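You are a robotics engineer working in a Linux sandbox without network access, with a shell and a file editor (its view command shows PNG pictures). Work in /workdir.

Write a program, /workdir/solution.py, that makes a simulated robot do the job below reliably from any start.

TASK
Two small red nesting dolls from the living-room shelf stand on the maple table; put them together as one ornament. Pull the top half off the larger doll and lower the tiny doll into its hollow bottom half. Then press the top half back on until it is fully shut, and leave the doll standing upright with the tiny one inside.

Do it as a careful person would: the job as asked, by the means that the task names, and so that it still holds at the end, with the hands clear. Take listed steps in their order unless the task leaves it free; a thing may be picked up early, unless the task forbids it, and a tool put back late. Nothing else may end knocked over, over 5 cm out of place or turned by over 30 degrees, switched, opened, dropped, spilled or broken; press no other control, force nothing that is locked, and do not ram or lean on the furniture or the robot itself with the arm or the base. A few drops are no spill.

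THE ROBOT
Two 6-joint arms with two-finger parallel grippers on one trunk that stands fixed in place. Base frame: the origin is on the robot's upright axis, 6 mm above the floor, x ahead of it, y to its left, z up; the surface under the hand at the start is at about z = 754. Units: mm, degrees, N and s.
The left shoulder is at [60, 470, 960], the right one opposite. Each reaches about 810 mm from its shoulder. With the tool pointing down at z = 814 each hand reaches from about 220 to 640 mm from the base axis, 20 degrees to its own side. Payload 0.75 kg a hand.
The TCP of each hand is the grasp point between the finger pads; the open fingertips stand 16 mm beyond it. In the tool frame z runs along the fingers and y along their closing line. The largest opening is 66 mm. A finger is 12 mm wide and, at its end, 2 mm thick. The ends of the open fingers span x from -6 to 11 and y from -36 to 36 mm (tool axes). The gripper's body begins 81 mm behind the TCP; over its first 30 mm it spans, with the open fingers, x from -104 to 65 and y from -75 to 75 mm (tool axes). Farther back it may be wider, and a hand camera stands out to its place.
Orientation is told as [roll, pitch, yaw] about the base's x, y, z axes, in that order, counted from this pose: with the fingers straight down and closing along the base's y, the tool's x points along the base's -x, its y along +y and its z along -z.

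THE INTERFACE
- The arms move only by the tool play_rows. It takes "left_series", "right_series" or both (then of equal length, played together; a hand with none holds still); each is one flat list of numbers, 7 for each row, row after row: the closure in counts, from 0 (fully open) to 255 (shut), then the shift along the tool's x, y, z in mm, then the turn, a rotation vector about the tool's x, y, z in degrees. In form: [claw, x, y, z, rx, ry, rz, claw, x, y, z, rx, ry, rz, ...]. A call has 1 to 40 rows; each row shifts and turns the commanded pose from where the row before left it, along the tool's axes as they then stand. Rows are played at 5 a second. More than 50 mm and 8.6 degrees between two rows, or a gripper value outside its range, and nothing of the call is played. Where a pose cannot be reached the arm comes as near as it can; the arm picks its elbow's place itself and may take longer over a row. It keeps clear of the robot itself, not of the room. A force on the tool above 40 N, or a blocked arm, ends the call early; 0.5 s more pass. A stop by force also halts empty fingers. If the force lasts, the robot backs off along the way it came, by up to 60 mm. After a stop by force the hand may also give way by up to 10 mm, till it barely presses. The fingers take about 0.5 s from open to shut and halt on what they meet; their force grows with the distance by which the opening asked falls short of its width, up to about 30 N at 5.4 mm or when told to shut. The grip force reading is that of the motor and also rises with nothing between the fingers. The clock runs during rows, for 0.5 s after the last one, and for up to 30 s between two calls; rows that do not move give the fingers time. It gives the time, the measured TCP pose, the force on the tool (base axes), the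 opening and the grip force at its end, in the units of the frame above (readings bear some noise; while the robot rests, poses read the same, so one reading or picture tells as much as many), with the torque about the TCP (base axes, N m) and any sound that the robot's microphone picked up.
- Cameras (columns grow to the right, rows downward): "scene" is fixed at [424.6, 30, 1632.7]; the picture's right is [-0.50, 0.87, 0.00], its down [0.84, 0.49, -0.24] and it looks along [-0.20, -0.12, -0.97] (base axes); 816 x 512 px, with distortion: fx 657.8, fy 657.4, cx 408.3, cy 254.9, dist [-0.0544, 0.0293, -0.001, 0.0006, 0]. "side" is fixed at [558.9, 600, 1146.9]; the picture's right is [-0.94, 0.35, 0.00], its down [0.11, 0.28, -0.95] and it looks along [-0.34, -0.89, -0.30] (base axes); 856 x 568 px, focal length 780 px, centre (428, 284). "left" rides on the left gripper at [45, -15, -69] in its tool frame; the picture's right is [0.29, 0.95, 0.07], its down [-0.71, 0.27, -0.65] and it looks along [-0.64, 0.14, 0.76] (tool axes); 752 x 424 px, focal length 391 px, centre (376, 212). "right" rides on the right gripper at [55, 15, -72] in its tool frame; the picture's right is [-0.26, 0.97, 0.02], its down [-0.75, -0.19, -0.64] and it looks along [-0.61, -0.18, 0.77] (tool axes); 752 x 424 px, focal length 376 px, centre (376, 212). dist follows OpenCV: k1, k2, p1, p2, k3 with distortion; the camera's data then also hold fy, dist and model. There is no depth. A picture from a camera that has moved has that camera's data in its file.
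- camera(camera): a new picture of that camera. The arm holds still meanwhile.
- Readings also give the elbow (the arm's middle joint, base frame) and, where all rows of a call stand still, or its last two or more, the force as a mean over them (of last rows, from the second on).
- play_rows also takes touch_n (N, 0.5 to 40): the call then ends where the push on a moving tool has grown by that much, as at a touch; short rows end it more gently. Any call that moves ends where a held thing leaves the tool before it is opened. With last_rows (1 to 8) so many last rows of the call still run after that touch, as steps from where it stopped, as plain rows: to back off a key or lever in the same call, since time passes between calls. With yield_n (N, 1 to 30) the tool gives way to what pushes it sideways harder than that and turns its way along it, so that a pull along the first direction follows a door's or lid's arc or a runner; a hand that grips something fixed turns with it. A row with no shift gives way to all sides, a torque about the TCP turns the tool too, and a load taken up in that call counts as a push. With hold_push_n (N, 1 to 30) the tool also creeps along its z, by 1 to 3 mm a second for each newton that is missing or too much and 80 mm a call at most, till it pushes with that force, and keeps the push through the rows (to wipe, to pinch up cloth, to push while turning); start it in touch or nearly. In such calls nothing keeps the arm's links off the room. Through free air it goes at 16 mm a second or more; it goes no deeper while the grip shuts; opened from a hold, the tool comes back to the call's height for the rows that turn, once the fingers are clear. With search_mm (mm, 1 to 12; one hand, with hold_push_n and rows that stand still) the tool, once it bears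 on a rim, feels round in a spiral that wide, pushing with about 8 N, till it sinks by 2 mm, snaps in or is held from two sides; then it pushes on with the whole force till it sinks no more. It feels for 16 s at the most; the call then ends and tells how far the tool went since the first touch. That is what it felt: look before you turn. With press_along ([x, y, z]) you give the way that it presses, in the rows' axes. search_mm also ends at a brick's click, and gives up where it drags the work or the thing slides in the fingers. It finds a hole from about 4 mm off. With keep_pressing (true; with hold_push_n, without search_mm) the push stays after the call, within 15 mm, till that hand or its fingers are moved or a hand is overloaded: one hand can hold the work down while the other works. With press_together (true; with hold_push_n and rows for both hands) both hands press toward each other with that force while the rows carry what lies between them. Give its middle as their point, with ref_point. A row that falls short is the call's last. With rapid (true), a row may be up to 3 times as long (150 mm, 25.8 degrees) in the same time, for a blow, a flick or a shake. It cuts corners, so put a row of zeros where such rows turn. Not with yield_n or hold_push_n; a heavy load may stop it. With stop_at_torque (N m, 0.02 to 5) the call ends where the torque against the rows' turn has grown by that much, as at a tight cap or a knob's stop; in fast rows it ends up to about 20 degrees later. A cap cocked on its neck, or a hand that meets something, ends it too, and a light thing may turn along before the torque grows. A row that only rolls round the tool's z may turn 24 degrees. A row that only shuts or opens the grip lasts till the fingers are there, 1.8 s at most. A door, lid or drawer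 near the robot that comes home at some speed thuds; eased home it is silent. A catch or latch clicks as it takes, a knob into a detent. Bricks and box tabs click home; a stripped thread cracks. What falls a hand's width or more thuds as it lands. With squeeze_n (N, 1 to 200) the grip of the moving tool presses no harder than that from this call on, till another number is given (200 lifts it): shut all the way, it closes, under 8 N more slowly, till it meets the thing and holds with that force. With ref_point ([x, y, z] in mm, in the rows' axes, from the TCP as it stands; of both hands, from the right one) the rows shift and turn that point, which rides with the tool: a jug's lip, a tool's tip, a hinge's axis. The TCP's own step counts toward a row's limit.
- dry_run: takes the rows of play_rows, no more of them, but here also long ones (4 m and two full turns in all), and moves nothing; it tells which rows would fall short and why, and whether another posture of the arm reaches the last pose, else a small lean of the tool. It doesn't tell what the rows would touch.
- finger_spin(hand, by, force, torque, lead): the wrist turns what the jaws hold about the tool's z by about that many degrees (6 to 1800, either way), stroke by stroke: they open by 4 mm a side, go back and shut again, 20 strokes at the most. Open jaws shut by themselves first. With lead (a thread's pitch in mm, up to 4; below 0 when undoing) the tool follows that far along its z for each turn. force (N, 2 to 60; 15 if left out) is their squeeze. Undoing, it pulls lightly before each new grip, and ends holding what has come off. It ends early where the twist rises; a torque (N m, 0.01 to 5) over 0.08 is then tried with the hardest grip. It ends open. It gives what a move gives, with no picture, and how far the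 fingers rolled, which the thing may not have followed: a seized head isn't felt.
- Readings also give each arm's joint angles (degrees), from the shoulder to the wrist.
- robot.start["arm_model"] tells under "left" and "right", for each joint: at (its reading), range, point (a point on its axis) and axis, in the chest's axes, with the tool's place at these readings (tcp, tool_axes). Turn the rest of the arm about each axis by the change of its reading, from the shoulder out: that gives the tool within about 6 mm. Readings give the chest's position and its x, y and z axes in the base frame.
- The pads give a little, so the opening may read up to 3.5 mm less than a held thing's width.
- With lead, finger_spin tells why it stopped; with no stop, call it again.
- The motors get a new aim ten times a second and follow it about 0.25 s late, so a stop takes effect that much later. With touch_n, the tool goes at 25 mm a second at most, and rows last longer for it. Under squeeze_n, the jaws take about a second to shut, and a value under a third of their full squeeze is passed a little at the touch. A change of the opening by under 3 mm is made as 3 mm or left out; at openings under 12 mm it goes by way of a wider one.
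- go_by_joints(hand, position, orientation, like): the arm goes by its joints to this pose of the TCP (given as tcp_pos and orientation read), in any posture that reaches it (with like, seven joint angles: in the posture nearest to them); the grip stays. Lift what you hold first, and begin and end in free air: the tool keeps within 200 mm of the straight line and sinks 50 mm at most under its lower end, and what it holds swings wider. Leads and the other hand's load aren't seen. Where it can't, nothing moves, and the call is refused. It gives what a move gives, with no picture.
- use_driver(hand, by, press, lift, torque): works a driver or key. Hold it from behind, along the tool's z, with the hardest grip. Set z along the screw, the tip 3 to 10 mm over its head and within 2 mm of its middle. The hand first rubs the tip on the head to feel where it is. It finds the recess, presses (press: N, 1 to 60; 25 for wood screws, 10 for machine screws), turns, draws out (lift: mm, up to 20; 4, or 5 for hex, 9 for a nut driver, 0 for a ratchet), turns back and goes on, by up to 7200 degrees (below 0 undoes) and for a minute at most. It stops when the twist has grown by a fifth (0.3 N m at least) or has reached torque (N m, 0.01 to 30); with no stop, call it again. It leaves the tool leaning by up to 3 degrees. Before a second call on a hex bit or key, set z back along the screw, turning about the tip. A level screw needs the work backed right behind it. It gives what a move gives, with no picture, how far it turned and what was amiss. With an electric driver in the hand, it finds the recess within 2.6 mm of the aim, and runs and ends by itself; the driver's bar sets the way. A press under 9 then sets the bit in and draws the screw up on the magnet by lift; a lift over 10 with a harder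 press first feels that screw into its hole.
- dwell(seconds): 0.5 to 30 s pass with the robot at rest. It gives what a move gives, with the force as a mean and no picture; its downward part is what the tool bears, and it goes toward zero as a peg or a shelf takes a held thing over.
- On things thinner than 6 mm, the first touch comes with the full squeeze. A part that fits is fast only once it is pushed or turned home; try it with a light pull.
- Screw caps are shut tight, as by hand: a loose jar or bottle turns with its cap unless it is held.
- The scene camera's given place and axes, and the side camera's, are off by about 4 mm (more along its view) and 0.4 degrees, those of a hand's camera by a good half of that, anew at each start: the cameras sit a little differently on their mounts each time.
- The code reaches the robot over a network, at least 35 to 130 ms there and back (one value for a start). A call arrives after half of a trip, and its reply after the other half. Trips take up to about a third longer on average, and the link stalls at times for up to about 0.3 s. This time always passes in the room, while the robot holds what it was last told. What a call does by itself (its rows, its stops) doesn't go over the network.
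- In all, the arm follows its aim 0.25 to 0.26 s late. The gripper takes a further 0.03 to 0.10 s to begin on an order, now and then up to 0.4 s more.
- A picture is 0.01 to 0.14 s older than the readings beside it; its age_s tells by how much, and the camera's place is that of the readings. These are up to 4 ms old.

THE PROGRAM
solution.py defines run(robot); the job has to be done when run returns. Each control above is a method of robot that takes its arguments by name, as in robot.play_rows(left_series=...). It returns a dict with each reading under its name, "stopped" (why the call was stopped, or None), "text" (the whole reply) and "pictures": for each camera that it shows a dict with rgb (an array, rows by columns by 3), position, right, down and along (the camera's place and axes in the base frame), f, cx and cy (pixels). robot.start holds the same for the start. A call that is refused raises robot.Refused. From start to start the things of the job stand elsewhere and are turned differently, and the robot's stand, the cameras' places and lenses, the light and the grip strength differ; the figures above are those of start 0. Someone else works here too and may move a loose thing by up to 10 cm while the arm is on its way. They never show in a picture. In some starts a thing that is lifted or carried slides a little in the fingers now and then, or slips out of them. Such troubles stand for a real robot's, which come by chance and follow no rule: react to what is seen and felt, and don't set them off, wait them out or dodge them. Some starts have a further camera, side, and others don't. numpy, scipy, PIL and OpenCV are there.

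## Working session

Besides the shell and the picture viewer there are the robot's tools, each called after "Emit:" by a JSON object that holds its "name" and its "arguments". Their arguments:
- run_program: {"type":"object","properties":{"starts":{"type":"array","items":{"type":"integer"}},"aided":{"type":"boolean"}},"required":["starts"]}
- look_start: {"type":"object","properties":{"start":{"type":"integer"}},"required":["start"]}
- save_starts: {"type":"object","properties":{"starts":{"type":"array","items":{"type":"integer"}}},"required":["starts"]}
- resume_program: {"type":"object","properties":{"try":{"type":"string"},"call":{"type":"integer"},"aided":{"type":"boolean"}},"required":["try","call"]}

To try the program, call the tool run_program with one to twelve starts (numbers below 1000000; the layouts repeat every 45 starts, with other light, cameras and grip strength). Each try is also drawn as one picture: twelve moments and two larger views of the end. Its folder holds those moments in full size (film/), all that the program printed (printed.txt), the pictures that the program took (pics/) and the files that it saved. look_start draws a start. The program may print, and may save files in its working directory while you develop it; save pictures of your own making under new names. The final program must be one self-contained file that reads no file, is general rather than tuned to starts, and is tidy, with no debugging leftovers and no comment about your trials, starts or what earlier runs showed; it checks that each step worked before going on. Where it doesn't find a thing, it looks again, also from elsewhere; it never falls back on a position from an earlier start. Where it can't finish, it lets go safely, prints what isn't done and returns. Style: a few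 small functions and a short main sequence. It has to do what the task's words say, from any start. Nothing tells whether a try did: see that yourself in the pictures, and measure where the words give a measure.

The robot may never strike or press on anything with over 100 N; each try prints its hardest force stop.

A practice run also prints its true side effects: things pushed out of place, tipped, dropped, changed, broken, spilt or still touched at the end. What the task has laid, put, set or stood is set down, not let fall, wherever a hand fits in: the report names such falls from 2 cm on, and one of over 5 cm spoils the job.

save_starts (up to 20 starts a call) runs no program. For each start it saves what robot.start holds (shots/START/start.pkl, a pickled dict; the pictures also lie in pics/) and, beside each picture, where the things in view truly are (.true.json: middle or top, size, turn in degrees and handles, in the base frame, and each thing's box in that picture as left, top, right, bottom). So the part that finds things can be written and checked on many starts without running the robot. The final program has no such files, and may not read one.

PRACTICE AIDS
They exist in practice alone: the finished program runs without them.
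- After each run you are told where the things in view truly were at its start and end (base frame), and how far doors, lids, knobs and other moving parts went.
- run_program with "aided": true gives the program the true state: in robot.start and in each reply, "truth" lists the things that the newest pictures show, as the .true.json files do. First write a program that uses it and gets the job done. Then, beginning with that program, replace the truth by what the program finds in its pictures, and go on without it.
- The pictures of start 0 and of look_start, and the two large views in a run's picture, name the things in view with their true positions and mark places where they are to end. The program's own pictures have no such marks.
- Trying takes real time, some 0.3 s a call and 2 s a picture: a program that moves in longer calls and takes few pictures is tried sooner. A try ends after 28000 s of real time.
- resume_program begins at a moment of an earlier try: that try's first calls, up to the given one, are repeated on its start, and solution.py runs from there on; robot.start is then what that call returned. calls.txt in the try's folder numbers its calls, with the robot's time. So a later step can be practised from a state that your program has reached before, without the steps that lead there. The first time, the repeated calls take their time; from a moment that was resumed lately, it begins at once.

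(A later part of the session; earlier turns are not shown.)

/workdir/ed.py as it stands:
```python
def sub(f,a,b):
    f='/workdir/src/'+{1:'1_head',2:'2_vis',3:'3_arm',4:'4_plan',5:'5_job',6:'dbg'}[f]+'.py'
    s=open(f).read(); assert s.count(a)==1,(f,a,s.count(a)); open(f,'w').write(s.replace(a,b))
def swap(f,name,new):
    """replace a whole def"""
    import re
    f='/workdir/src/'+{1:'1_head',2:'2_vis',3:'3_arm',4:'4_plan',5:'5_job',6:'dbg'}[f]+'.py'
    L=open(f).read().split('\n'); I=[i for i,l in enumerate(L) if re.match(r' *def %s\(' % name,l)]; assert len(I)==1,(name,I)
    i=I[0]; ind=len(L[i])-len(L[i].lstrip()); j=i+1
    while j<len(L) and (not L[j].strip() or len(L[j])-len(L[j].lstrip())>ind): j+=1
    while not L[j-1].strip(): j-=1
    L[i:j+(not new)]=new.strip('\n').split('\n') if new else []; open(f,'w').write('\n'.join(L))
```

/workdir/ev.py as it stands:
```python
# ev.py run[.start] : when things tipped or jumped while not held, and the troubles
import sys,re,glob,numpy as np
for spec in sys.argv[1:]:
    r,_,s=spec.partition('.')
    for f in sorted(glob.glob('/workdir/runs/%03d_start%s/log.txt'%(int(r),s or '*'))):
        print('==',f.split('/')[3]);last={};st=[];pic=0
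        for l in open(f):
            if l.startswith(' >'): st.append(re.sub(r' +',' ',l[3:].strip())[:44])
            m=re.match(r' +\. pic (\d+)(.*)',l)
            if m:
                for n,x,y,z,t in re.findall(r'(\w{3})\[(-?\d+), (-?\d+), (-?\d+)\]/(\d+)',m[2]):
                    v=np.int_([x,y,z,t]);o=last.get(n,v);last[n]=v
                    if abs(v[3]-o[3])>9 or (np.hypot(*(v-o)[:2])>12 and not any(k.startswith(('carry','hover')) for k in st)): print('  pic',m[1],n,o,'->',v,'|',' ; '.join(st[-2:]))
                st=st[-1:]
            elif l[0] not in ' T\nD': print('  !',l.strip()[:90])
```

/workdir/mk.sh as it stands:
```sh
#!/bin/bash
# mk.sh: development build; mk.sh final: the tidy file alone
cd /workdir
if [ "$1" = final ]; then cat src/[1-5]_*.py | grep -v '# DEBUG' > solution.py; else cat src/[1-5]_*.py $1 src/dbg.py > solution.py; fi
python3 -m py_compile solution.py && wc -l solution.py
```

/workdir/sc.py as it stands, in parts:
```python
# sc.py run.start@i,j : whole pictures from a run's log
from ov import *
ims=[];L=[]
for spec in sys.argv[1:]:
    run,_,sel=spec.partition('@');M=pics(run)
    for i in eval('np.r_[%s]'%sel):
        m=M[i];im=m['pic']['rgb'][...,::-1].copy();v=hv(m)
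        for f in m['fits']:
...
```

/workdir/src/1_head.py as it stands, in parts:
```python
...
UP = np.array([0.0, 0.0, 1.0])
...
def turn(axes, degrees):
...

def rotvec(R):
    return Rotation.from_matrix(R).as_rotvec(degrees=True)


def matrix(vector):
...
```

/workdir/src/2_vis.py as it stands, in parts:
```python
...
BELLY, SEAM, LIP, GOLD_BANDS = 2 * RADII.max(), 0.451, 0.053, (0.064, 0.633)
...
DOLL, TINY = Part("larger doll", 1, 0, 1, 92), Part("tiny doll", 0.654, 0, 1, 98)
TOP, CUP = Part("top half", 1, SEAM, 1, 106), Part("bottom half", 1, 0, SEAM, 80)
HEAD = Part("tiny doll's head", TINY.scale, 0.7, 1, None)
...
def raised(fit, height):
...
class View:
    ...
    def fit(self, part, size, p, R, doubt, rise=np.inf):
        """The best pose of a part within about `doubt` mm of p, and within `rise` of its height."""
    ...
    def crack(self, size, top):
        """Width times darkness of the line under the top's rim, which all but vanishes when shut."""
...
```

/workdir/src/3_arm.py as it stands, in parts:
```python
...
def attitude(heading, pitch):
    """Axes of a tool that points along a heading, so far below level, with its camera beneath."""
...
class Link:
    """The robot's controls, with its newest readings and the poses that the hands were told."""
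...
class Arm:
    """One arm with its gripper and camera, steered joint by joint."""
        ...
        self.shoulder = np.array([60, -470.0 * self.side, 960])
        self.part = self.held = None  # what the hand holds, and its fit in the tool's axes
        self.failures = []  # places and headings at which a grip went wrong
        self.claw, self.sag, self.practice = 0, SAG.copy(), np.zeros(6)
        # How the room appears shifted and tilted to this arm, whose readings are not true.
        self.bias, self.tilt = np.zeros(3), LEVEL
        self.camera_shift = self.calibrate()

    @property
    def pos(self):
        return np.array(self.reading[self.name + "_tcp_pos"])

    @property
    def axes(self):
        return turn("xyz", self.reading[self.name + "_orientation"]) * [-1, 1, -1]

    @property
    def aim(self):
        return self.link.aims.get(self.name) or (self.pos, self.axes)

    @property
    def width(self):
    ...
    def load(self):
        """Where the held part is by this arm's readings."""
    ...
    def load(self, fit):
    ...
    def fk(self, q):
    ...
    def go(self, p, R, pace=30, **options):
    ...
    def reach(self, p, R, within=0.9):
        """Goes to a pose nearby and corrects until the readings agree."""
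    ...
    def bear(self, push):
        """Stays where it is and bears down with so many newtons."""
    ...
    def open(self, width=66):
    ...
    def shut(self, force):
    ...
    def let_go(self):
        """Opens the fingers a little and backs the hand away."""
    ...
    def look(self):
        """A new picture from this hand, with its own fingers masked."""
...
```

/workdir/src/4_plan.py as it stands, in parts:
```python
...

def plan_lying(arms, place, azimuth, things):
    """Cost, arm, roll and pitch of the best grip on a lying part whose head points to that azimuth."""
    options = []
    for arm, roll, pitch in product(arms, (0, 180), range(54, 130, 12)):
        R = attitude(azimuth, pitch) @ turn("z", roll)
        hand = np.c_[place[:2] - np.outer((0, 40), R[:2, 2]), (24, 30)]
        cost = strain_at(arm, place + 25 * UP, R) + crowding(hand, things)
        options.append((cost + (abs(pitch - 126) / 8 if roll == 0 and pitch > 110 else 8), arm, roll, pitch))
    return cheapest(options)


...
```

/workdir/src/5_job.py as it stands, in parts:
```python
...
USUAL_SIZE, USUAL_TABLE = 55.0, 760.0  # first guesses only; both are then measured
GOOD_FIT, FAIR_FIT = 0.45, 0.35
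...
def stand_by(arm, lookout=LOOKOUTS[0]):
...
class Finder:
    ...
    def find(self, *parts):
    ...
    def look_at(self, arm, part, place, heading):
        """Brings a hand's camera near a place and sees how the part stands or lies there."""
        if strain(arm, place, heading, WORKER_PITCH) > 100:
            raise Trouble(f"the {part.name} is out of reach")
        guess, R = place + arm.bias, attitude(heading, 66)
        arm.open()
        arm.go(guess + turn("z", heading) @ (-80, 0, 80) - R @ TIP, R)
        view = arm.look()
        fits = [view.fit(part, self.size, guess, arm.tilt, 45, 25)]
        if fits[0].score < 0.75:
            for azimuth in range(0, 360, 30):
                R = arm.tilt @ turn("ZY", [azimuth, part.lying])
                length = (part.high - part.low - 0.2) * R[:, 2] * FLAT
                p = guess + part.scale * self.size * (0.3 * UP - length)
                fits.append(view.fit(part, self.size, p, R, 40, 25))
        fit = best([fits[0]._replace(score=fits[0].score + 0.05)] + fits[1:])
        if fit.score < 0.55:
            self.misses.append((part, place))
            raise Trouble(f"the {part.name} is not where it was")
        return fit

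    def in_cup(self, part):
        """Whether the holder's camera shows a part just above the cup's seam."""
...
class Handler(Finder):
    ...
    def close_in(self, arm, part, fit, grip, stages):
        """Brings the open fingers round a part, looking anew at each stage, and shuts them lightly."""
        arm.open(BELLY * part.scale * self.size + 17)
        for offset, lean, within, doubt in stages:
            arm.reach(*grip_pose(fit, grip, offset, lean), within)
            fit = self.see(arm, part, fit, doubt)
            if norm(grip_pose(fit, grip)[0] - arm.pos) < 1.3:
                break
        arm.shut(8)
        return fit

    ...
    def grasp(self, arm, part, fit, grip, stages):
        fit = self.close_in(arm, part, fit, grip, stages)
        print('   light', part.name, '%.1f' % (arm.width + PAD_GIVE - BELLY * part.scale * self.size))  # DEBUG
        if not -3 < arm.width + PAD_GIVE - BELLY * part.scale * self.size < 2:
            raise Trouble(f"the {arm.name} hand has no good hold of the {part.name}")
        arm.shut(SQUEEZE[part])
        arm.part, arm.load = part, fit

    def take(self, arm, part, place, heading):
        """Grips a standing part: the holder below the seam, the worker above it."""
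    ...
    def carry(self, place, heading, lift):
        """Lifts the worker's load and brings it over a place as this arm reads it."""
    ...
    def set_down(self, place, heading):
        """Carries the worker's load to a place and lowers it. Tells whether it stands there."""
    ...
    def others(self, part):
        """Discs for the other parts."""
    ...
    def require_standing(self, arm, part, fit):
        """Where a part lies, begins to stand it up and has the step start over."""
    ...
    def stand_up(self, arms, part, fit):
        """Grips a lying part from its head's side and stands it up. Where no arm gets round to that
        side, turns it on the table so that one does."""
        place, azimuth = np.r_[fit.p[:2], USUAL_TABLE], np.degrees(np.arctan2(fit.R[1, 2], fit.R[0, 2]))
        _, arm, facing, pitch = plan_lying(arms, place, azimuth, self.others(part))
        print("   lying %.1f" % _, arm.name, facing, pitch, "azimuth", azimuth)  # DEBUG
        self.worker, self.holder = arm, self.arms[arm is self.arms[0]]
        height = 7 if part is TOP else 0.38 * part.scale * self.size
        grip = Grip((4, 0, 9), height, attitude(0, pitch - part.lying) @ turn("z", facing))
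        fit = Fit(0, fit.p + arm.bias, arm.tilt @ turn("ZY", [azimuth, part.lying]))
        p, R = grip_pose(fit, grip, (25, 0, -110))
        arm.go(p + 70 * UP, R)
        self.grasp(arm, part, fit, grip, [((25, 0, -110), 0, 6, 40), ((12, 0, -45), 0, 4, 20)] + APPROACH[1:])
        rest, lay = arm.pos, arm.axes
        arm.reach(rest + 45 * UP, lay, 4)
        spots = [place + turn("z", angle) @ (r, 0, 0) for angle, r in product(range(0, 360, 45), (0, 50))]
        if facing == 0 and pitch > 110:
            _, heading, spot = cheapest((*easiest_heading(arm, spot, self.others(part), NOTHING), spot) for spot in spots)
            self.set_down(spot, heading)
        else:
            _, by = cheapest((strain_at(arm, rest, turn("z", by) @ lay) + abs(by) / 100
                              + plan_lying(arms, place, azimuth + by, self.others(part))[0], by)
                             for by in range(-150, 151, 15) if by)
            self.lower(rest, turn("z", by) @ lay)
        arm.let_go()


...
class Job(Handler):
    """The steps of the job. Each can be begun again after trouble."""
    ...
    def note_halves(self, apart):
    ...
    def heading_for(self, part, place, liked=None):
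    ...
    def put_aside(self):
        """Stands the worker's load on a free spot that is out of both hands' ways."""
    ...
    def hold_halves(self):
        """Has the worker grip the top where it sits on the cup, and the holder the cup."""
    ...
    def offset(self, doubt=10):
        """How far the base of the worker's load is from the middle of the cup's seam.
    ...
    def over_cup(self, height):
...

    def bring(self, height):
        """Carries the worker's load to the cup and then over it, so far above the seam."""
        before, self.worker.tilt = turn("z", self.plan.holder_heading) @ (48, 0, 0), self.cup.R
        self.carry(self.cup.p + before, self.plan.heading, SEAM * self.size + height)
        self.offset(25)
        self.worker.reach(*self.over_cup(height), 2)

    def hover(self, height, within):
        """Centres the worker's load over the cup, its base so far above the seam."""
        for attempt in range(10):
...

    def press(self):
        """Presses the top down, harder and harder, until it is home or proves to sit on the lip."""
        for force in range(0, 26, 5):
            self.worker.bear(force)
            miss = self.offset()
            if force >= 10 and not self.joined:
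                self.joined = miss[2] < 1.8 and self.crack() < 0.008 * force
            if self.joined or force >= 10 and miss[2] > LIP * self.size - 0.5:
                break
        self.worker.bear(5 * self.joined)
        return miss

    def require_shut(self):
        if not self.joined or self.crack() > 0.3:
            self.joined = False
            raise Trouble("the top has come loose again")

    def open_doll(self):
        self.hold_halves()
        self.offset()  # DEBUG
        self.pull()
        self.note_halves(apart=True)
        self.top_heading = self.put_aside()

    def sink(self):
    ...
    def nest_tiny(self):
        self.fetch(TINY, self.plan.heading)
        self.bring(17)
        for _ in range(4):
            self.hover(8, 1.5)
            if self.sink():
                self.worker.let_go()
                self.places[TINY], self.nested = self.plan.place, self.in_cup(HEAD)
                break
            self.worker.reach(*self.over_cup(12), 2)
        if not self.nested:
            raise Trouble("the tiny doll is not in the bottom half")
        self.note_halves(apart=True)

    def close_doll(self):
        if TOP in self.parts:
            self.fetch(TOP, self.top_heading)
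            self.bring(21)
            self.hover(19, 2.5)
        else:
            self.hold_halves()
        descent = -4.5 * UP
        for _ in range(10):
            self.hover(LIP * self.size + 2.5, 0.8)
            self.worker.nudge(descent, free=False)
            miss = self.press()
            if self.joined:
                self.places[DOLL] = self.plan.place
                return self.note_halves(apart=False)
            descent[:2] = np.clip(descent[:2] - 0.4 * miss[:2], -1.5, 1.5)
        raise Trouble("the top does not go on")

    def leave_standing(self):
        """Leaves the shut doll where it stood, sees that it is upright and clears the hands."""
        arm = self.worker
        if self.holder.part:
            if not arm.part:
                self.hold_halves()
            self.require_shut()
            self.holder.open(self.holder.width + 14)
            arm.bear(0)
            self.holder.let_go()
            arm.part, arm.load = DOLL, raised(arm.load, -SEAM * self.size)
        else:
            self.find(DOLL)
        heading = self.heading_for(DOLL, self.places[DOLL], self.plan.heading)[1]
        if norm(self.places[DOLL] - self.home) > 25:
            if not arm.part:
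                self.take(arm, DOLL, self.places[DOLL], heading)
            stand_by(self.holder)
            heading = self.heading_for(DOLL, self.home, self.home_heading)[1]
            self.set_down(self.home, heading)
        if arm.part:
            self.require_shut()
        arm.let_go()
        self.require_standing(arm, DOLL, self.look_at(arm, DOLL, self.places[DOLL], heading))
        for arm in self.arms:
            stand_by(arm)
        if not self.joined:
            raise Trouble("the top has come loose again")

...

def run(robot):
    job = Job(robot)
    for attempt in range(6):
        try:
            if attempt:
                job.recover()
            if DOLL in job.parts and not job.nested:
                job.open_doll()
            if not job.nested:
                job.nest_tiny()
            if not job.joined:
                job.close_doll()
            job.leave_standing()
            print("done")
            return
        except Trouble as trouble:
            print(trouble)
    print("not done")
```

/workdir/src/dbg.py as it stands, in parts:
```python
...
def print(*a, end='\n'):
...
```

```bash
cd /workdir && cp -r src src_040 && cat > e.py <<'EOF'
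from ed import *
sub(5,"BELLY * part.scale * self.size < 2:","BELLY * part.scale * self.size < 4.5:")
sub(5,'''        arm.open(BELLY * part.scale * self.size + 17)
        for offset''','''        cramped = arm is self.worker and part not in self.parts  # between the holder's fingers
        arm.open(BELLY * part.scale * self.size + (7 if cramped else 17))
        for offset''')
swap(5,'bring','''
    def bring(self, height):
        """Carries the worker's load to the cup and then over it, so far above the seam."""
        arm = self.worker
        before, arm.tilt = turn("z", self.plan.holder_heading) @ (48, 0, 0), self.cup.R
        self.carry(self.cup.p + before, self.plan.heading, SEAM * self.size + 20)
        arm.reach(arm.pos + max(height - self.offset(25)[2], 0) * UP, arm.axes, 3)
        arm.reach(*self.over_cup(height), 2)
''')
sub(5,"self.bring(17)","self.bring(18)")
sub(5,'''            self.bring(21)
            self.hover(19, 2.5)''','''            self.bring(28)
            self.hover(21, 2.5)''')
swap(5,'press','''
    def press(self):
        """Presses the top down, harder and harder, until it is home or proves to sit on the lip."""
        miss = np.zeros(3)
        for force in range(0, 26, 5):
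            self.worker.bear(force)
            if not self.joined:
                miss = self.offset()
                if force >= 10 and miss[2] < 1.8 and self.crack() < 0.008 * force:
                    self.joined = True
            if self.joined or force >= 10 and miss[2] > LIP * self.size - 0.5:
                break
        self.worker.bear(5 * self.joined)
        return miss
''')
swap(5,'leave_standing','''
    def take_over(self):
        """The holder lets go and leaves the shut doll to the worker."""
        self.holder.open(self.holder.width + 14)
        self.worker.part, self.worker.load = DOLL, raised(self.worker.load, -SEAM * self.size)
        self.holder.part = None
        self.worker.bear(0)
        self.holder.let_go()

    def carry_home(self):
        stand_by(self.holder)
        self.set_down(self.home, self.heading_for(DOLL, self.home, self.home_heading)[1])
        self.aloft = False

    def leave_standing(self):
        """Leaves the shut doll where it stood, sees that it is upright and clears the hands."""
        arm = self.worker
        if self.holder.part:
            if not arm.part:
                self.hold_halves()
            self.require_shut()
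            self.take_over()
        else:
            self.find(DOLL)
        place = self.places[DOLL]
        if norm(place - self.home) > 25:
            if not arm.part:
                self.take(arm, DOLL, place, self.heading_for(DOLL, place)[1])
            self.carry_home()
        self.require_shut()
        arm.let_go()
        heading = self.heading_for(DOLL, self.places[DOLL], arm.heading)[1]
        self.require_standing(arm, DOLL, self.look_at(arm, DOLL, self.places[DOLL], heading))
        for arm in self.arms:
            stand_by(arm)
        self.require_shut()
''')
sub(5,"if not self.joined or self.crack() > 0.3:","if not self.joined or self.worker.part and self.crack() > 0.3:")
sub(3,'''    @property
    def aim(self):''','''    @property
    def heading(self):
        return azimuth(self.axes)

    @property
    def aim(self):''')
sub(1,'''def rotvec(R):''','''def azimuth(R):
    """Where the z axis points to, seen from above."""
    return np.degrees(np.arctan2(R[1, 2], R[0, 2]))


def rotvec(R):''')
sub(5,'''            for azimuth in range(0, 360, 30):
                R = arm.tilt @ turn("ZY", [azimuth, part.lying])''','''            for bearing in range(0, 360, 30):
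                R = arm.tilt @ turn("ZY", [bearing, part.lying])''')
sub(5,'''        place, azimuth = np.r_[fit.p[:2], USUAL_TABLE], np.degrees(np.arctan2(fit.R[1, 2], fit.R[0, 2]))
        _, arm, facing, pitch = plan_lying(arms, place, azimuth, self.others(part))
        print("   lying %.1f" % _, arm.name, facing, pitch, "azimuth", azimuth)  # DEBUG''','''        place, bearing = np.r_[fit.p[:2], USUAL_TABLE], azimuth(fit.R)
        _, arm, facing, pitch = plan_lying(arms, place, bearing, self.others(part))
        print("   lying %.1f" % _, arm.name, facing, pitch, "azimuth", bearing)  # DEBUG''')
sub(5,'turn("ZY", [azimuth, part.lying]))','turn("ZY", [bearing, part.lying]))')
sub(5,'place, azimuth + by,','place, bearing + by,')
sub(4,'def plan_lying(arms, place, azimuth, things)','def plan_lying(arms, place, bearing, things)')
sub(4,'points to that azimuth','points to that bearing')
sub(4,'attitude(azimuth, pitch)','attitude(bearing, pitch)')
swap(5,'recover','''
    def free_worker(self):
        """Sets down the worker's load, if it has not been lost, and clears the free hands."""
        arm = self.worker
        if self.joined and arm.part and self.holder.part:
            self.take_over()
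        elif arm.part is TOP and self.joined:
            arm.part, arm.load = DOLL, raised(arm.load, -SEAM * self.size)
        if not self.holder.part:
            self.holder.let_go()
            stand_by(self.holder)
        if arm.part in (TOP, TINY):
            self.note_halves(apart=True)
            self.put_aside()
        elif arm.part and (self.aloft or (arm.load.p - arm.bias)[2] > USUAL_TABLE + 8):
            self.carry_home()
        arm.look()  # DEBUG
        arm.let_go()
        stand_by(arm)

    def recover(self, afresh):
        """After trouble: frees the worker and takes stock. The holder keeps only a good hold."""
        for arm in self.arms:
            arm.practice[:] = 0
            if arm.part and arm.width < 8:
                self.places[arm.part] = np.r_[(arm.load.p - arm.bias)[:2], USUAL_TABLE]
                arm.part = None
        if self.joined:
            self.note_halves(apart=False)
        self.free_worker()
        if self.holder.part:
            cup, top, head = self.at_cup(CUP, TOP, HEAD)
            self.joined = self.joined and (top or not cup)
            self.nested = self.nested or head and not top
            self.note_halves(apart=not top and not self.joined)
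            if (afresh or not cup or DOLL in self.parts) and not self.aloft:
                self.holder.let_go()
                stand_by(self.holder)
''')
swap(5,'in_cup','''
    def at_cup(self, *parts):
        """Whether the holder's camera shows each part: the cup in its place, others above its seam."""
        view, cup = self.holder.look(), self.holder.load
        guesses = [cup if part is CUP else raised(cup, SEAM * self.size + 2) for part in parts]
        return [view.fit(part, self.size, guess.p, guess.R, 4).score > GOOD_FIT
                for part, guess in zip(parts, guesses)]
''')
sub(5,"self.plan.place, self.in_cup(HEAD)","self.plan.place, self.at_cup(HEAD)[0]")
sub(5,'''        self.set_down(spot, heading)
        self.worker.let_go()
        return heading''','''        self.set_down(spot, heading)
        return heading''')
sub(5,'''        self.top_heading = self.put_aside()''','''        self.top_heading = self.put_aside()
        self.worker.let_go()''')
swap(5,'run','''
def run(robot):
    job = Job(robot)
    for attempt in range(10):
        try:
            if attempt:
                job.recover(afresh=attempt % 3 == 0)
            if DOLL in job.parts and not job.nested:
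                job.open_doll()
            if not job.nested:
                job.nest_tiny()
            if not job.joined:
                job.close_doll()
            job.leave_standing()
            print("Done: the doll stands shut, with the tiny one inside.")
            return
        except Trouble as trouble:
            print(f"Trouble: {trouble}")
    with suppress(Trouble):
        job.recover(afresh=True)
    print("Not done:", "the tiny doll is not inside the larger one." if not job.nested else
          "the top is not shut." if not job.joined else "the doll was not seen standing in its place.")
''')
EOF
python3 e.py && ./mk.sh
```

```text
1243 solution.py
```

Emit:
{"name": "run_program", "arguments": {"starts": [12], "aided": true}}

```text
start 12: the program ran to its end; ended at 558 s after 384 calls; force stops 1, the hardest at 40 N; side effects: none; picture: runs/041_start12/film.png
truly, at the start (base frame, mm): second smallest nesting doll middle [489.0, 116.0, 773.0], turned 109.0 degrees; smallest nesting doll middle [394.0, 46.0, 777.0], turned 174.0 degrees; top of the second smallest nesting doll middle [489.0, 116.0, 800.0], turned 109.0 degrees; tea timer middle [677.0, 296.0, 821.0], turned 142.0 degrees; tumbler middle [614.0, 457.0, 804.0], turned 101.0 degrees; mug middle [600.0, 568.0, 806.0], turned -134.0 degrees
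truly, at the end (base frame, mm): second smallest nesting doll middle [492.0, 108.0, 773.0], turned 105.0 degrees; smallest nesting doll middle [491.0, 109.0, 781.0], turned 176.0 degrees; top of the second smallest nesting doll middle [492.0, 108.0, 800.0], turned -6.0 degrees; tumbler middle [614.0, 457.0, 804.0], turned 101.0 degrees; tea timer middle [677.0, 296.0, 821.0], turned 142.0 degrees; poetry book middle [681.0, -175.0, 791.0], turned 127.0 degrees
pop 69.9; snap 70.8; Trouble: stopped in row 5 (right hand): the force on the tool passed its limit at 40 N (the readings are from after the stop); pop 157.2; Trouble: the tiny doll had fallen over; Trouble: the tiny doll had fallen over; snap 527.0; Done: the doll stands shut, with the tiny one inside.
```

```bash
cd /workdir && python3 ev.py 41; ./L 41.12 | head -90 | cut -c1-170
```

```text
== 041_start12
  pic 41 sma [394  46 777   0] -> [420  12 768  98] | carry [392.8 121.8 761.2] 40 48 ; find tiny doll
  pic 56 sma [422  12 768  98] -> [420  35 831   6] | set_down [414.8 38.9 760.0] 0 ; carry [406.5 43.0 759.5] 0 48
 > find tiny doll larger doll
 survey [390 48 17] [493 119 26] [721 -155 16] tin [389 47] lar [492 119]
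 plan 2.8 right [492.8 119.1 760.0] 55 -95
 > take right larger doll [492.8 119.1 760.0] 55
 caliper right 32.2 H 57.5
 caliper right 32.2 H 57.5
 light larger doll -0.7
 took H 57.5 w 31.1 bias [-8.6 1.7 1.1]
 > take left larger doll [492.8 119.1 760.0] -95
 HEARD pop 69.9
 light larger doll 1.0
 HEARD snap 70.8
 took H 57.5 w 31.8 bias [3.2 -3.1 3.6]
 H [0.2 -2.4 0.7] [-1 -1] 0.50 0.42 W [-1.2 -1.0 0.6] [-4 4] 0.63 0.47 = [-0.1 -0.1 0.4] sec[491,114,774]/4 sma[394,46,777]/0 top[493,115,801]/3
 > pull
 H [0.0 -4.2 1.3] [-2 0] 0.45 0.51 W [-0.7 -0.8 -0.2] [-4 5] 0.61 0.51 = [-0.6 -1.1 0.6] sec[490,113,774]/4 sma[394,46,777]/0 top[491,113,801]/3
Trouble: stopped in row 5 (right hand): the force on the tool passed its limit at 40 N (the readings are from after the stop); the commanded pose is now the measured one
 > recover
 > find tiny doll larger doll
 survey [390 48 17] [493 114 27] tin [389 47] lar [493 113]
 plan 2.3 right [493.5 113.8 760.0] 55 -95
 > take right larger doll [493.5 113.8 760.0] 55
 light larger doll -0.7
 took H 57.5 w 30.8 bias [-10.0 2.7 1.2]
 > take left larger doll [493.5 113.8 760.0] -95
 light larger doll 2.1
 took H 57.5 w 32.5 bias [2.2 -2.7 3.3]
 H [0.2 -2.5 0.5] [0 0] 0.47 0.60 W [-8.5 -6.1 6.3] [-4 3] 0.62 0.43 = [-0.3 2.0 1.1] sec[491,109,773]/1 sma[394,46,777]/0 top[492,109,800]/1
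 > pull
 HEARD pop 157.2
 H [-1.2 -1.0 3.8] [-3 -1] 0.51 0.70 W [-1.3 -1.3 3.1] [-1 2] 0.76 0.53 = [-1.2 -1.1 3.5] sec[491,109,773]/2 sma[394,46,777]/0 top[490,108,805]/2
 H [1.6 2.1 20.7] [0 0] 0.68 0.79 W [1.0 1.6 21.0] [-1 1] 0.81 0.68 = [1.6 2.2 20.7] sec[490,109,773]/1 sma[394,46,777]/0 top[493,111,820]/1
 survey [390 48 17] tin [390 47]
 > set_down [402.8 119.1 760.0] 40
 > carry [392.8 121.8 761.2] 40 48
 > find tiny doll
 survey [395 117 21] top [395 116]
 survey [398 115 25] [415 6 15] top [397 115] tin [414 6]
 > take right tiny doll [414.8 6.4 760.0] 25
 > stand_up tiny doll
 lying 8.0 left 0 66 azimuth -47.428806518973445
 light tiny doll -0.9
Trouble: the tiny doll had fallen over
 > recover
 > find tiny doll
 survey [397 115 25] [414 5 16] top [397 114] tin [413 4]
 > take left tiny doll [413.8 4.9 760.0] 20
 > stand_up tiny doll
 lying 0.0 right 0 126 azimuth -74.51415709873332
 light tiny doll -0.9
 > set_down [414.8 38.9 760.0] 0
 > carry [406.5 43.0 759.5] 0 48
Trouble: the tiny doll had fallen over
 > recover
 > find tiny doll
 survey [414 37 18] [397 115 24] top [397 114] tin [413 37]
 > take left tiny doll [413.9 37.1 760.0] -25
 light tiny doll -0.9
 took H 57.5 w 19.2 bias [11.4 5.4 -0.7]
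 > carry [492.7 188.1 759.3] -80 70
 > take right bottom half [493.5 113.8 760.0] 70
 light bottom half 0.3
 took H 57.5 w 31.8 bias [-6.8 -2.6 -2.6]
 > bring 18
 > carry [521.3 164.3 759.3] -80 45.9
 H [29.1 53.9 15.2] [2 1] 0.70 0.73 W [27.8 54.5 16.6] [0 1] 0.86 0.79 = [28.4 52.4 15.3] sec[490,109,773]/0 sma[517,161,819]/2 top[406,114,774]/0
 > hover 8 1.5
 H [-1.1 -0.3 18.7] [2 0] 0.62 0.67 W [-2.2 -1.1 18.7] [1 0] 0.72 0.75 = [-1.9 -1.8 18.3] sec[490,109,773]/0 sma[489,107,821]/1 top[406,114,774]/0
 H [0.0 0.7 7.0] [1 0] 0.64 0.69 W [0.3 -1.3 6.4] [1 0] 0.74 0.80 = [-0.2 0.0 6.9] sec[490,109,773]/0 sma[490,109,810]/2 top[406,114,774]/0
 sink room 11.5 short -0.3
 > find top half
 survey [398 115 25] top [397 115]
 > take left top half [397.5 115.4 760.0] 15
 light top half -1.4
 took H 57.5 w 30.4 bias [9.9 6.4 -2.3]
 > bring 28
 > carry [510.2 154.1 761.1] -80 45.9
 H [15.7 50.7 13.3] [3 -2] 0.46 0.69 W [15.3 53.9 15.2] [3 0] 0.82 0.67 = [16.2 51.5 13.8] sec[493,107,773]/0 sma[492,108,782]/0 top[507,157,814]/3
 > hover 21 2.5
 H [-0.2 0.5 27.6] [0 1] 0.59 0.58 W [-0.9 0.5 27.5] [2 0] 0.87 0.49 = [-0.6 -0.1 27.3] sec[493,107,773]/0 sma[492,108,782]/0 top[492,106,827]/2
 H [0.2 1.8 21.3] [1 0] 0.58 0.58 W [-0.2 1.6 21.5] [2 0] 0.79 0.71 = [-0.1 1.2 21.2] sec[493,107,773]/0 sma[492,108,782]/0 top[493,107,821]/2
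 > hover 5.5 0.8
 H [0.3 1.8 21.2] [1 0] 0.60 0.55 W [-0.2 1.5 21.4] [2 1] 0.78 0.65 = [-0.0 1.1 21.2] sec[493,107,773]/0 sma[492,108,782]/0 top[493,107,821]/2
 H [0.7 1.5 5.0] [1 0] 0.50 0.54 W [0.2 -0.2 4.6] [2 0] 0.70 0.55 = [0.0 0.2 4.8] sec[493,107,773]/0 sma[492,108,782]/0 top[492,107,805]/1
 > press
 H [0.8 0.8 1.5] [1 -1] 0.49 0.53 W [-1.7 3.9 3.5] [1 -1] 0.69 0.40 = [0.0 -0.4 1.7] sec[492,107,773]/1 sma[492,108,781]/1 top[492,107,801]/2
 H [1.5 2.9 0.4] [1 -1] 0.47 0.38 W [-0.4 2.1 2.7] [1 0] 0.71 0.39 = [0.3 -0.0 1.1] sec[492,107,773]/1 sma[492,108,781]/1 top[492,107,801]/2
 HEARD snap 527.0
 crack 0.15
 crack 0.15
```

View /workdir/runs/041_start12/film.png

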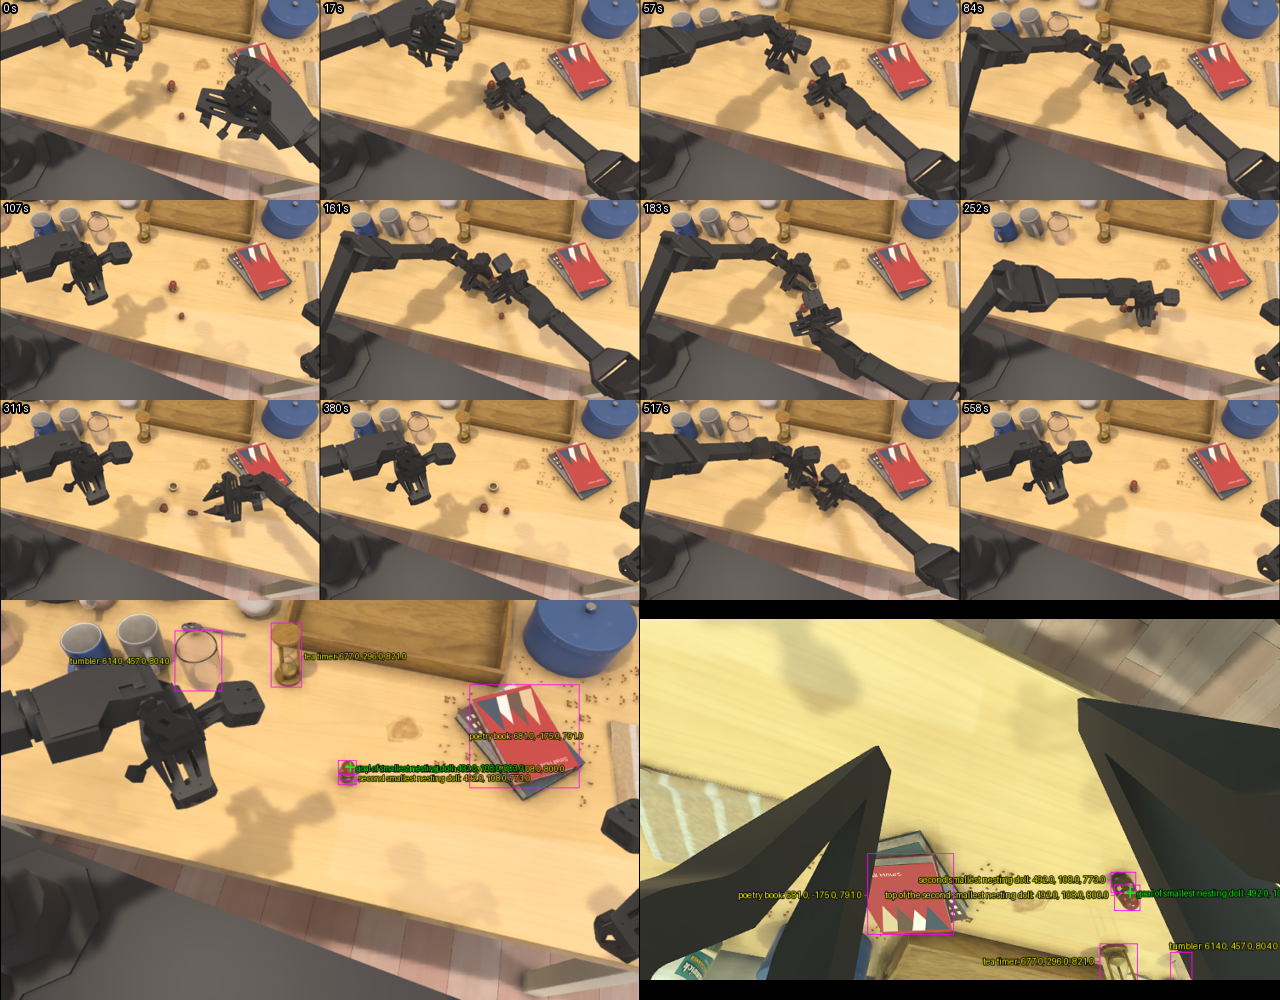

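```bash
cd /workdir && ./L 41.12 '> pull' 22 | cut -c1-150; ./L 41.12 '> set_down' 30 | cut -c1-150;  python3 sc.py 41.12@38,39,40,41
```

```text
 > pull
 . l 73.0 [496.8 123.8 787.6] w 31.8 F [-1 -1 -1]
 . r 74.7 [480.5 113.1 808.4] w 30.4 F [17 23 -13]
 . pic 19 sec[490,113,774]/4 sma[394,46,777]/0 top[491,113,801]/3
 . pic 20 sec[490,113,774]/4 sma[394,46,777]/0 top[491,113,801]/3
 . fit top half 0.61 [483.9 117.8 787.8] moved [0.1 0.4 -1.2] tilt [-2.0 4.7] H 57.5
 . held [10.9 -0.0 18.4] [2.5 4.5] 30.4
 . fit bottom half 0.51 [484.8 119.5 762.1] moved [-0.9 -0.2 0.6] tilt [2.2 -0.6] H 57.5
 . fit top half 0.45 [495.8 110.2 792.2] moved [0.8 -2.7 1.7] tilt [-5.3 3.8] H 57.5
 H [0.0 -4.2 1.3] [-2 0] 0.45 0.51 W [-0.7 -0.8 -0.2] [-4 5] 0.61 0.51 = [-0.6 -1.1 0.6] sec[490,113,774]/4 sma[394,46,777]/0 top[491,113,801]/3
 . l 76.4 [495.7 122.6 788.1] w 31.5 F [1 0 2]
 . r 77.8 [480.7 113.2 810.2] w 29.7 F [-9 -12 0]
Trouble: stopped in row 5 (right hand): the force on the tool passed its limit at 40 N (the readings are from after the stop); the commanded pose is n
 > recover
 . l 79.0 [496.0 122.8 788.2] w 45.5 F [-6 3 1]
 . r 80.0 [480.8 112.9 810.1] w 29.7 F [3 5 -3]
 . l 81.2 [495.8 123.0 787.9] w 59.5 F [-5 1 1]
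 . l 83.5 [500.0 142.1 814.9] w 59.5 F [16 -8 -10]
 . l 85.1 [500.9 163.3 854.0] w 59.5 F [17 -7 -8]
 . l 86.1 [499.9 163.6 853.3] w 65.5 F [8 -4 -9]
 . l 88.5 [501.0 184.6 876.9] w 65.5 F [17 -6 -8]
 . l 90.0 [502.4 206.3 916.8] w 65.5 F [4 -2 -8]
 > set_down [402.8 119.1 760.0] 40
 > carry [392.8 121.8 761.2] 40 48
 . r 166.6 [388.4 120.3 827.2] w 30.4 F [10 21 -9]
 . pic 40 sec[490,109,773]/0 sma[394,46,777]/0 top[403,113,821]/3
 . fit top half 0.83 [392.8 122.2 806.5] moved [0.4 -0.0 -0.2] tilt [0.9 -1.3] H 57.5
 . held [13.0 -0.4 16.9] [2.3 2.4] 30.4
 . r 168.7 [389.1 120.2 788.3] w 30.4 F [-9 -17 8]
 . r 169.7 [387.3 122.3 793.4] w 30.4 F [-3 -13 2]
 . r 170.7 [388.5 120.1 792.7] w 30.4 F [-1 -1 0]
 . r 171.6 [388.6 119.7 790.9] w 30.4 F [8 23 -11]
 . r 173.2 [388.7 119.1 781.4] w 30.4 F [-6 -13 7]
 . r 174.2 [389.2 119.5 780.2] w 30.4 F [-7 -20 8]
 . r 175.2 [389.6 120.8 780.2] w 30.4 F [-7 -18 10]
 . r 176.5 [389.8 121.8 780.1] w 30.4 F [-3 -13 9]
 . r 177.5 [390.2 121.3 780.3] w 30.4 F [-1 -6 1]
 . r 178.7 [390.0 122.0 780.6] w 44.4 F [0 4 -1]
 . r 181.1 [375.7 110.3 806.7] w 44.4 F [9 20 -11]
 . r 182.8 [361.1 99.2 849.0] w 44.4 F [8 18 -9]
 > find tiny doll
 . pic 41 sec[490,109,773]/0 sma[420,12,768]/98 top[406,114,774]/0
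 survey [395 117 21] top [395 116]
 . r 184.6 [360.9 97.9 890.0] w 44.4 F [0 -3 -9]
 . r 189.8 [296.2 -279.8 995.1] w 44.4 F [10 10 1]
 . pic 42 sec[490,109,773]/0 sma[420,12,768]/98 top[406,114,774]/0
 survey [398 115 25] [415 6 15] top [397 115] tin [414 6]
 > take right tiny doll [414.8 6.4 760.0] 25
 . r 191.2 [296.1 -280.0 994.9] w 65.5 F [10 9 2]
 . r 195.2 [334.4 -23.0 853.6] w 65.5 F [-6 -17 1]
 . pic 43 sec[490,109,773]/0 sma[420,12,768]/98 top[406,114,774]/0
 . fit tiny doll 0.29 [406.1 27.4 762.2] moved [-0.4 16.8 2.6] tilt [2.8 0.4] H 57.5
```

View /workdir/pics/m.png

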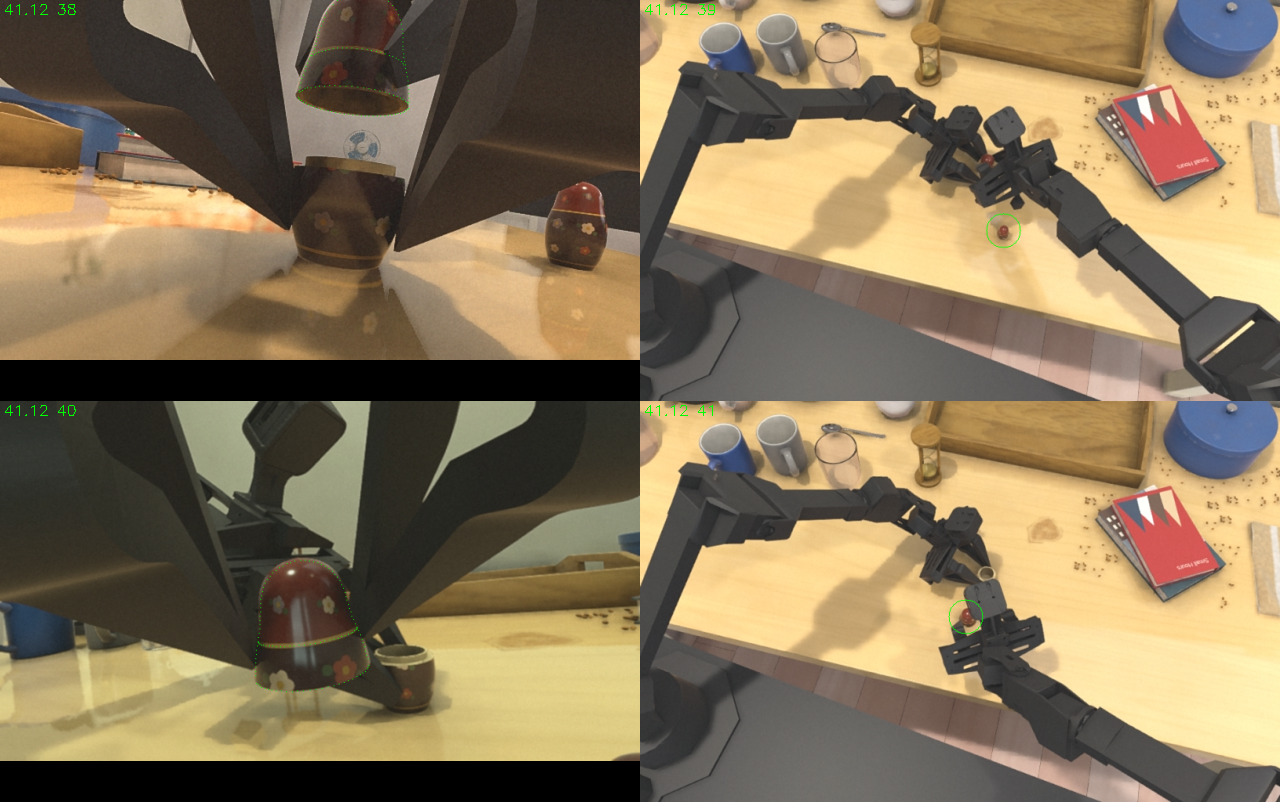

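```bash
cd /workdir && sed -n 68,84p runs/041_start12/calls.txt | cut -c1-150; ls *.py
```

```text
68 86.1 s play_rows
69 88.5 s play_rows
70 90.0 s play_rows
71 91.0 s play_rows
72 96.6 s play_rows
73 96.7 s camera
74 97.8 s play_rows
75 100.2 s play_rows
76 102.0 s play_rows
77 103.0 s play_rows
78 107.2 s play_rows
79 107.3 s camera
80 109.2 s play_rows
81 113.3 s play_rows
82 113.4 s camera
83 115.2 s play_rows
84 117.4 s play_rows
an.py
base.py
crop.py
e.py
e_common.py
e_pull.py
ed.py
ev.py
fing.py
kin.py
lg.py
lst.py
mont.py
ov.py
ovc.py
plot.py
prof.py
prof2.py
rect.py
sc.py
show.py
solution.py
t_cal.py
t_crack.py
t_cup.py
t_far.py
t_heads.py
t_lie.py
t_plan.py
t_rim.py
t_same.py
t_seam.py
t_search.py
th.py
vis.py
vis_old.py
x_dry.py
```

```bash
cd /workdir && sed -n 50,60p runs/041_start12/calls.txt | tr '\n' ';'; cat > x_pull.py <<'EOF'


def run(robot):
    job = Job.__new__(Job); job.joined = True
    Arm.calibrate = lambda s: np.zeros(3)
    link = Link(robot, lambda s: None)
    h, w = Arm(link, "left"), Arm(link, "right")
    seat, R = w.pos, w.axes
    ahead = turn("z", w.heading)[:, 0]
    for k, side in enumerate((1, -1, 1, -1)):
        w.go(seat + 6 * UP, matrix(side * (3 + k) * ahead) @ R, 4, free=False)
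        print("roll", side * (3 + k), w.pos - seat, rotvec(w.axes @ R.T), w.width, h.width, w.reading["right_force"])
EOF
./mk.sh x_pull.py
```

```text
50 63.9 s camera;51 69.9 s play_rows;52 70.8 s play_rows;53 70.9 s camera;54 71.1 s camera;55 71.3 s camera;56 71.4 s camera;57 73.0 s play_rows;58 74.7 s play_rows;59 74.7 s camera;60 74.8 s camera;1255 solution.py
```

Emit:
{"name": "resume_program", "arguments": {"try": "041_start12", "call": 57}}

```text
start 12: the program ran to its end; ended at 81 s after 4 calls; force stops 0; side effects: nesting doll is still touched; picture: runs/042_start12/film.png
truly, at the start (base frame, mm): second smallest nesting doll middle [489.0, 116.0, 773.0], turned 109.0 degrees; smallest nesting doll middle [394.0, 46.0, 777.0], turned 174.0 degrees; top of the second smallest nesting doll middle [489.0, 116.0, 800.0], turned 109.0 degrees; tea timer middle [677.0, 296.0, 821.0], turned 142.0 degrees; tumbler middle [614.0, 457.0, 804.0], turned 101.0 degrees; mug middle [600.0, 568.0, 806.0], turned -134.0 degrees
truly, at the end (base frame, mm): second smallest nesting doll middle [493.0, 117.0, 773.0], turned 107.0 degrees; smallest nesting doll middle [394.0, 46.0, 777.0], turned 174.0 degrees; top of the second smallest nesting doll middle [494.0, 117.0, 800.0], turned 109.0 degrees; tea timer middle [677.0, 296.0, 821.0], turned 142.0 degrees; poetry book middle [681.0, -175.0, 791.0], turned 127.0 degrees; tumbler middle [614.0, 457.0, 804.0], turned 101.0 degrees; travel book middle [681.0, -175.0, 770.0], turned 140.0 degrees; wooden tray middle [927.0, 129.0, 789.0], turned 97.0 degrees
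roll 3 [ 3.2  3.4 27.7] [3.0 0.9 0.3] 65.8 31.5 [11.2, 14.2, -7.0]; roll -4 [ 2.7  3.2 26.7] [-1.1 -4.7  0.2] 65.8 31.5 [5.2, 4.7, 2.8]; roll 5 [ 1.0  4.9 28.0] [4.0 2.7 0.6] 66.1 31.5 [-13.5, -15.4, 3.3]; roll -6 [ 1.5  6.0 28.9] [-1.7 -6.4  0.2] 65.8 31.5 [7.7, 10.5, 4.7]
```

```bash
cd /workdir && awk '/> pull/{exit} /\. r /{r=$0} /\. l /{l=$0} END{print r; print l}' runs/041_start12/log.txt; grep -A3 -m1 '> pull' runs/041_start12/log.txt; grep '\. r 77.8' runs/041_start12/log.txt; grep -B3 -A1 'pop 157' runs/041_start12/log.txt
```

```text
      . r 43.5 [481.1 114.9 806.0] lead [-0.0 -2.1  0.4  0.6 -0.5 -0.8] w 31.1 F [ 3  4 -1]
      . l 70.8 [496.6 123.8 787.7] lead [ 0.1 -0.7  0.4  0.3 -0.3  0.1] w 31.8 F [-6  2  0]
 > pull
      . l 73.0 [496.8 123.8 787.6] lead [ 0.0 -0.7  0.1  0.2  0.3  0.0] w 31.8 F [-1 -1 -1]
      . r 74.7 [480.5 113.1 808.4] lead [ 0.1 -3.1  0.8 -0.5 -0.2  0.0] w 30.4 F [ 17  23 -13]
      . pic 19 sec[490, 113, 774]/4 sma[394, 46, 777]/0 top[491, 113, 801]/3
      . r 77.8 [480.7 113.2 810.2] lead [0.0 0.0 0.0 0.0 0.0 0.0] w 29.7 F [ -9 -12   0]
    H [ 0.2 -2.5  0.5] [0 0] 0.47 0.60 W [-8.5 -6.1  6.3] [-4  3] 0.62 0.43 = [-0.3  2.0  1.1] sec[491, 109, 773]/1 sma[394, 46, 777]/0 top[492, 109, 800]/1
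 > pull
      . l 155.6 [496.4 118.0 786.8] lead [ 0.1 -0.5  0.1 -0.4  0.2  0.2] w 31.8 F [-1  0  1]
  HEARD pop 157.2
      . r 157.2 [481.8 111.3 812.4] lead [ 0.2 -1.9  0.4 -0.3  0.1  0.4] w 30.4 F [11 15 -9]
```

```bash
cd /workdir && cat > x_pull.py <<'EOF'


def run(robot):
    Arm.calibrate = lambda s: np.zeros(3)
    link = Link(robot, lambda s: None)
    h, w = Arm(link, "left"), Arm(link, "right")
    h.claw = w.claw = 255
    link.aims = dict(right=w.fk(w.joints + [0, -2.1, .4, .6, -.5, -.8]), left=h.fk(h.joints + [0, -.7, .1, .2, .3, 0]))
    seat, R = w.pos, w.axes
    ahead = turn("z", w.heading)[:, 0]
    print(w.width)
    for k, side in enumerate((1, -1, 1, -1)):
        w.go(seat + 4 * UP, matrix(side * (3 + k) * ahead) @ R, 4, free=False)
        print("roll", side * (3 + k), w.pos - seat, rotvec(w.axes @ R.T).round(), w.width, h.width, np.round(w.reading["right_force"]))
EOF
./mk.sh x_pull.py
```

```text
1257 solution.py
```

Emit:
{"name": "resume_program", "arguments": {"try": "041_start12", "call": 57}}

```text
start 12: the program ran to its end; ended at 80 s after 4 calls; force stops 0; side effects: nesting doll is still touched; nesting doll/cap is still touched; picture: runs/043_start12/film.png
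truly, at the start (base frame, mm): second smallest nesting doll middle [489.0, 116.0, 773.0], turned 109.0 degrees; smallest nesting doll middle [394.0, 46.0, 777.0], turned 174.0 degrees; top of the second smallest nesting doll middle [489.0, 116.0, 800.0], turned 109.0 degrees; tea timer middle [677.0, 296.0, 821.0], turned 142.0 degrees; tumbler middle [614.0, 457.0, 804.0], turned 101.0 degrees; mug middle [600.0, 568.0, 806.0], turned -134.0 degrees
truly, at the end (base frame, mm): second smallest nesting doll middle [491.0, 115.0, 774.0], turned 108.0 degrees; smallest nesting doll middle [394.0, 46.0, 777.0], turned 174.0 degrees; top of the second smallest nesting doll middle [493.0, 118.0, 801.0], turned 111.0 degrees; tea timer middle [677.0, 296.0, 821.0], turned 142.0 degrees; poetry book middle [681.0, -175.0, 791.0], turned 127.0 degrees; travel book middle [681.0, -175.0, 770.0], turned 140.0 degrees; tumbler middle [614.0, 457.0, 804.0], turned 101.0 degrees; wooden tray middle [927.0, 129.0, 789.0], turned 97.0 degrees
31.1; roll 3 [ 0.4 -1.3  0.4] [1.0 2.0 0.0] 30.8 31.5 [ 5.0  7.0 -2.0]; roll -4 [-2.1  1.0  1.7] [-2.0 -3.0 -0.0] 30.4 31.8 [ 3.0  3.0 -6.0]; roll 5 [ 1.7 -1.5  3.7] [ 2.0  4.0 -0.0] 29.4 31.5 [20.0 25.0 -8.0]; roll -6 [-3.2  2.8  6.1] [-3.0 -5.0  0.0] 28.3 31.5 [-12.0 -18.0   4.0]
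```

```bash
cd /workdir && grep -B8 -A4 -m1 'pop 69.9' runs/041_start12/log.txt | cut -c1-150; cat > x_pull.py <<'EOF'


def run(robot):
    Arm.calibrate = lambda s: np.zeros(3)
    link = Link(robot, lambda s: None)
    h, w = Arm(link, "left"), Arm(link, "right")
    h.claw = w.claw = 255
    link.aims = dict(right=w.fk(w.joints + [0, -2.1, .4, .6, -.5, -.8]))
    w.let_go()
    h.look()
    h.shut(8); print(h.width); h.look()
    h.shut(200); print(h.width); h.look()
EOF
./mk.sh x_pull.py
```

```text
      . fit larger doll 0.73 [493.6 113.5 763.1] moved [3.7 3.5 4.1] tilt [-1.6  0.8] H 57.5
      . l 61.6 [494.8 123.0 790.9] lead [-0.2  0.6 -0.2  0.6  0.4 -0.4] w 50.0 F [-14   4   7]
      . pic 13 sec[491, 114, 773]/1 sma[394, 46, 777]/0 top[491, 114, 800]/1
      . fit larger doll 0.62 [495.9 115.3 763.7] moved [2.3 1.8 0.6] tilt [-0.7  0.3] H 57.5
      . l 62.9 [496.2 121.8 787.7] lead [ 0.2 -0.9  0.6 -0.0 -0.2 -0.1] w 50.0 F [11 -4 -4]
      . l 63.9 [495.9 122.8 787.3] lead [-0.1 -0.7  0.5  0.5 -0.2 -0.2] w 50.0 F [-3  0  0]
      . pic 14 sec[491, 114, 773]/1 sma[394, 46, 777]/0 top[491, 114, 800]/1
      . fit larger doll 0.61 [496.0 116.0 763.6] moved [ 0.1  0.8 -0.1] tilt [-0.1  0.4] H 57.5
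  HEARD pop 69.9
      . l 69.9 [496.9 122.5 787.3] lead [-0.1 -0.7  0.5  0.1 -0.0  0.2] w 33.2 F [ 6 -3 -2]
   light larger doll 1.0
  HEARD snap 70.8
      . l 70.8 [496.6 123.8 787.7] lead [ 0.1 -0.7  0.4  0.3 -0.3  0.1] w 31.8 F [-6  2  0]
1255 solution.py
```

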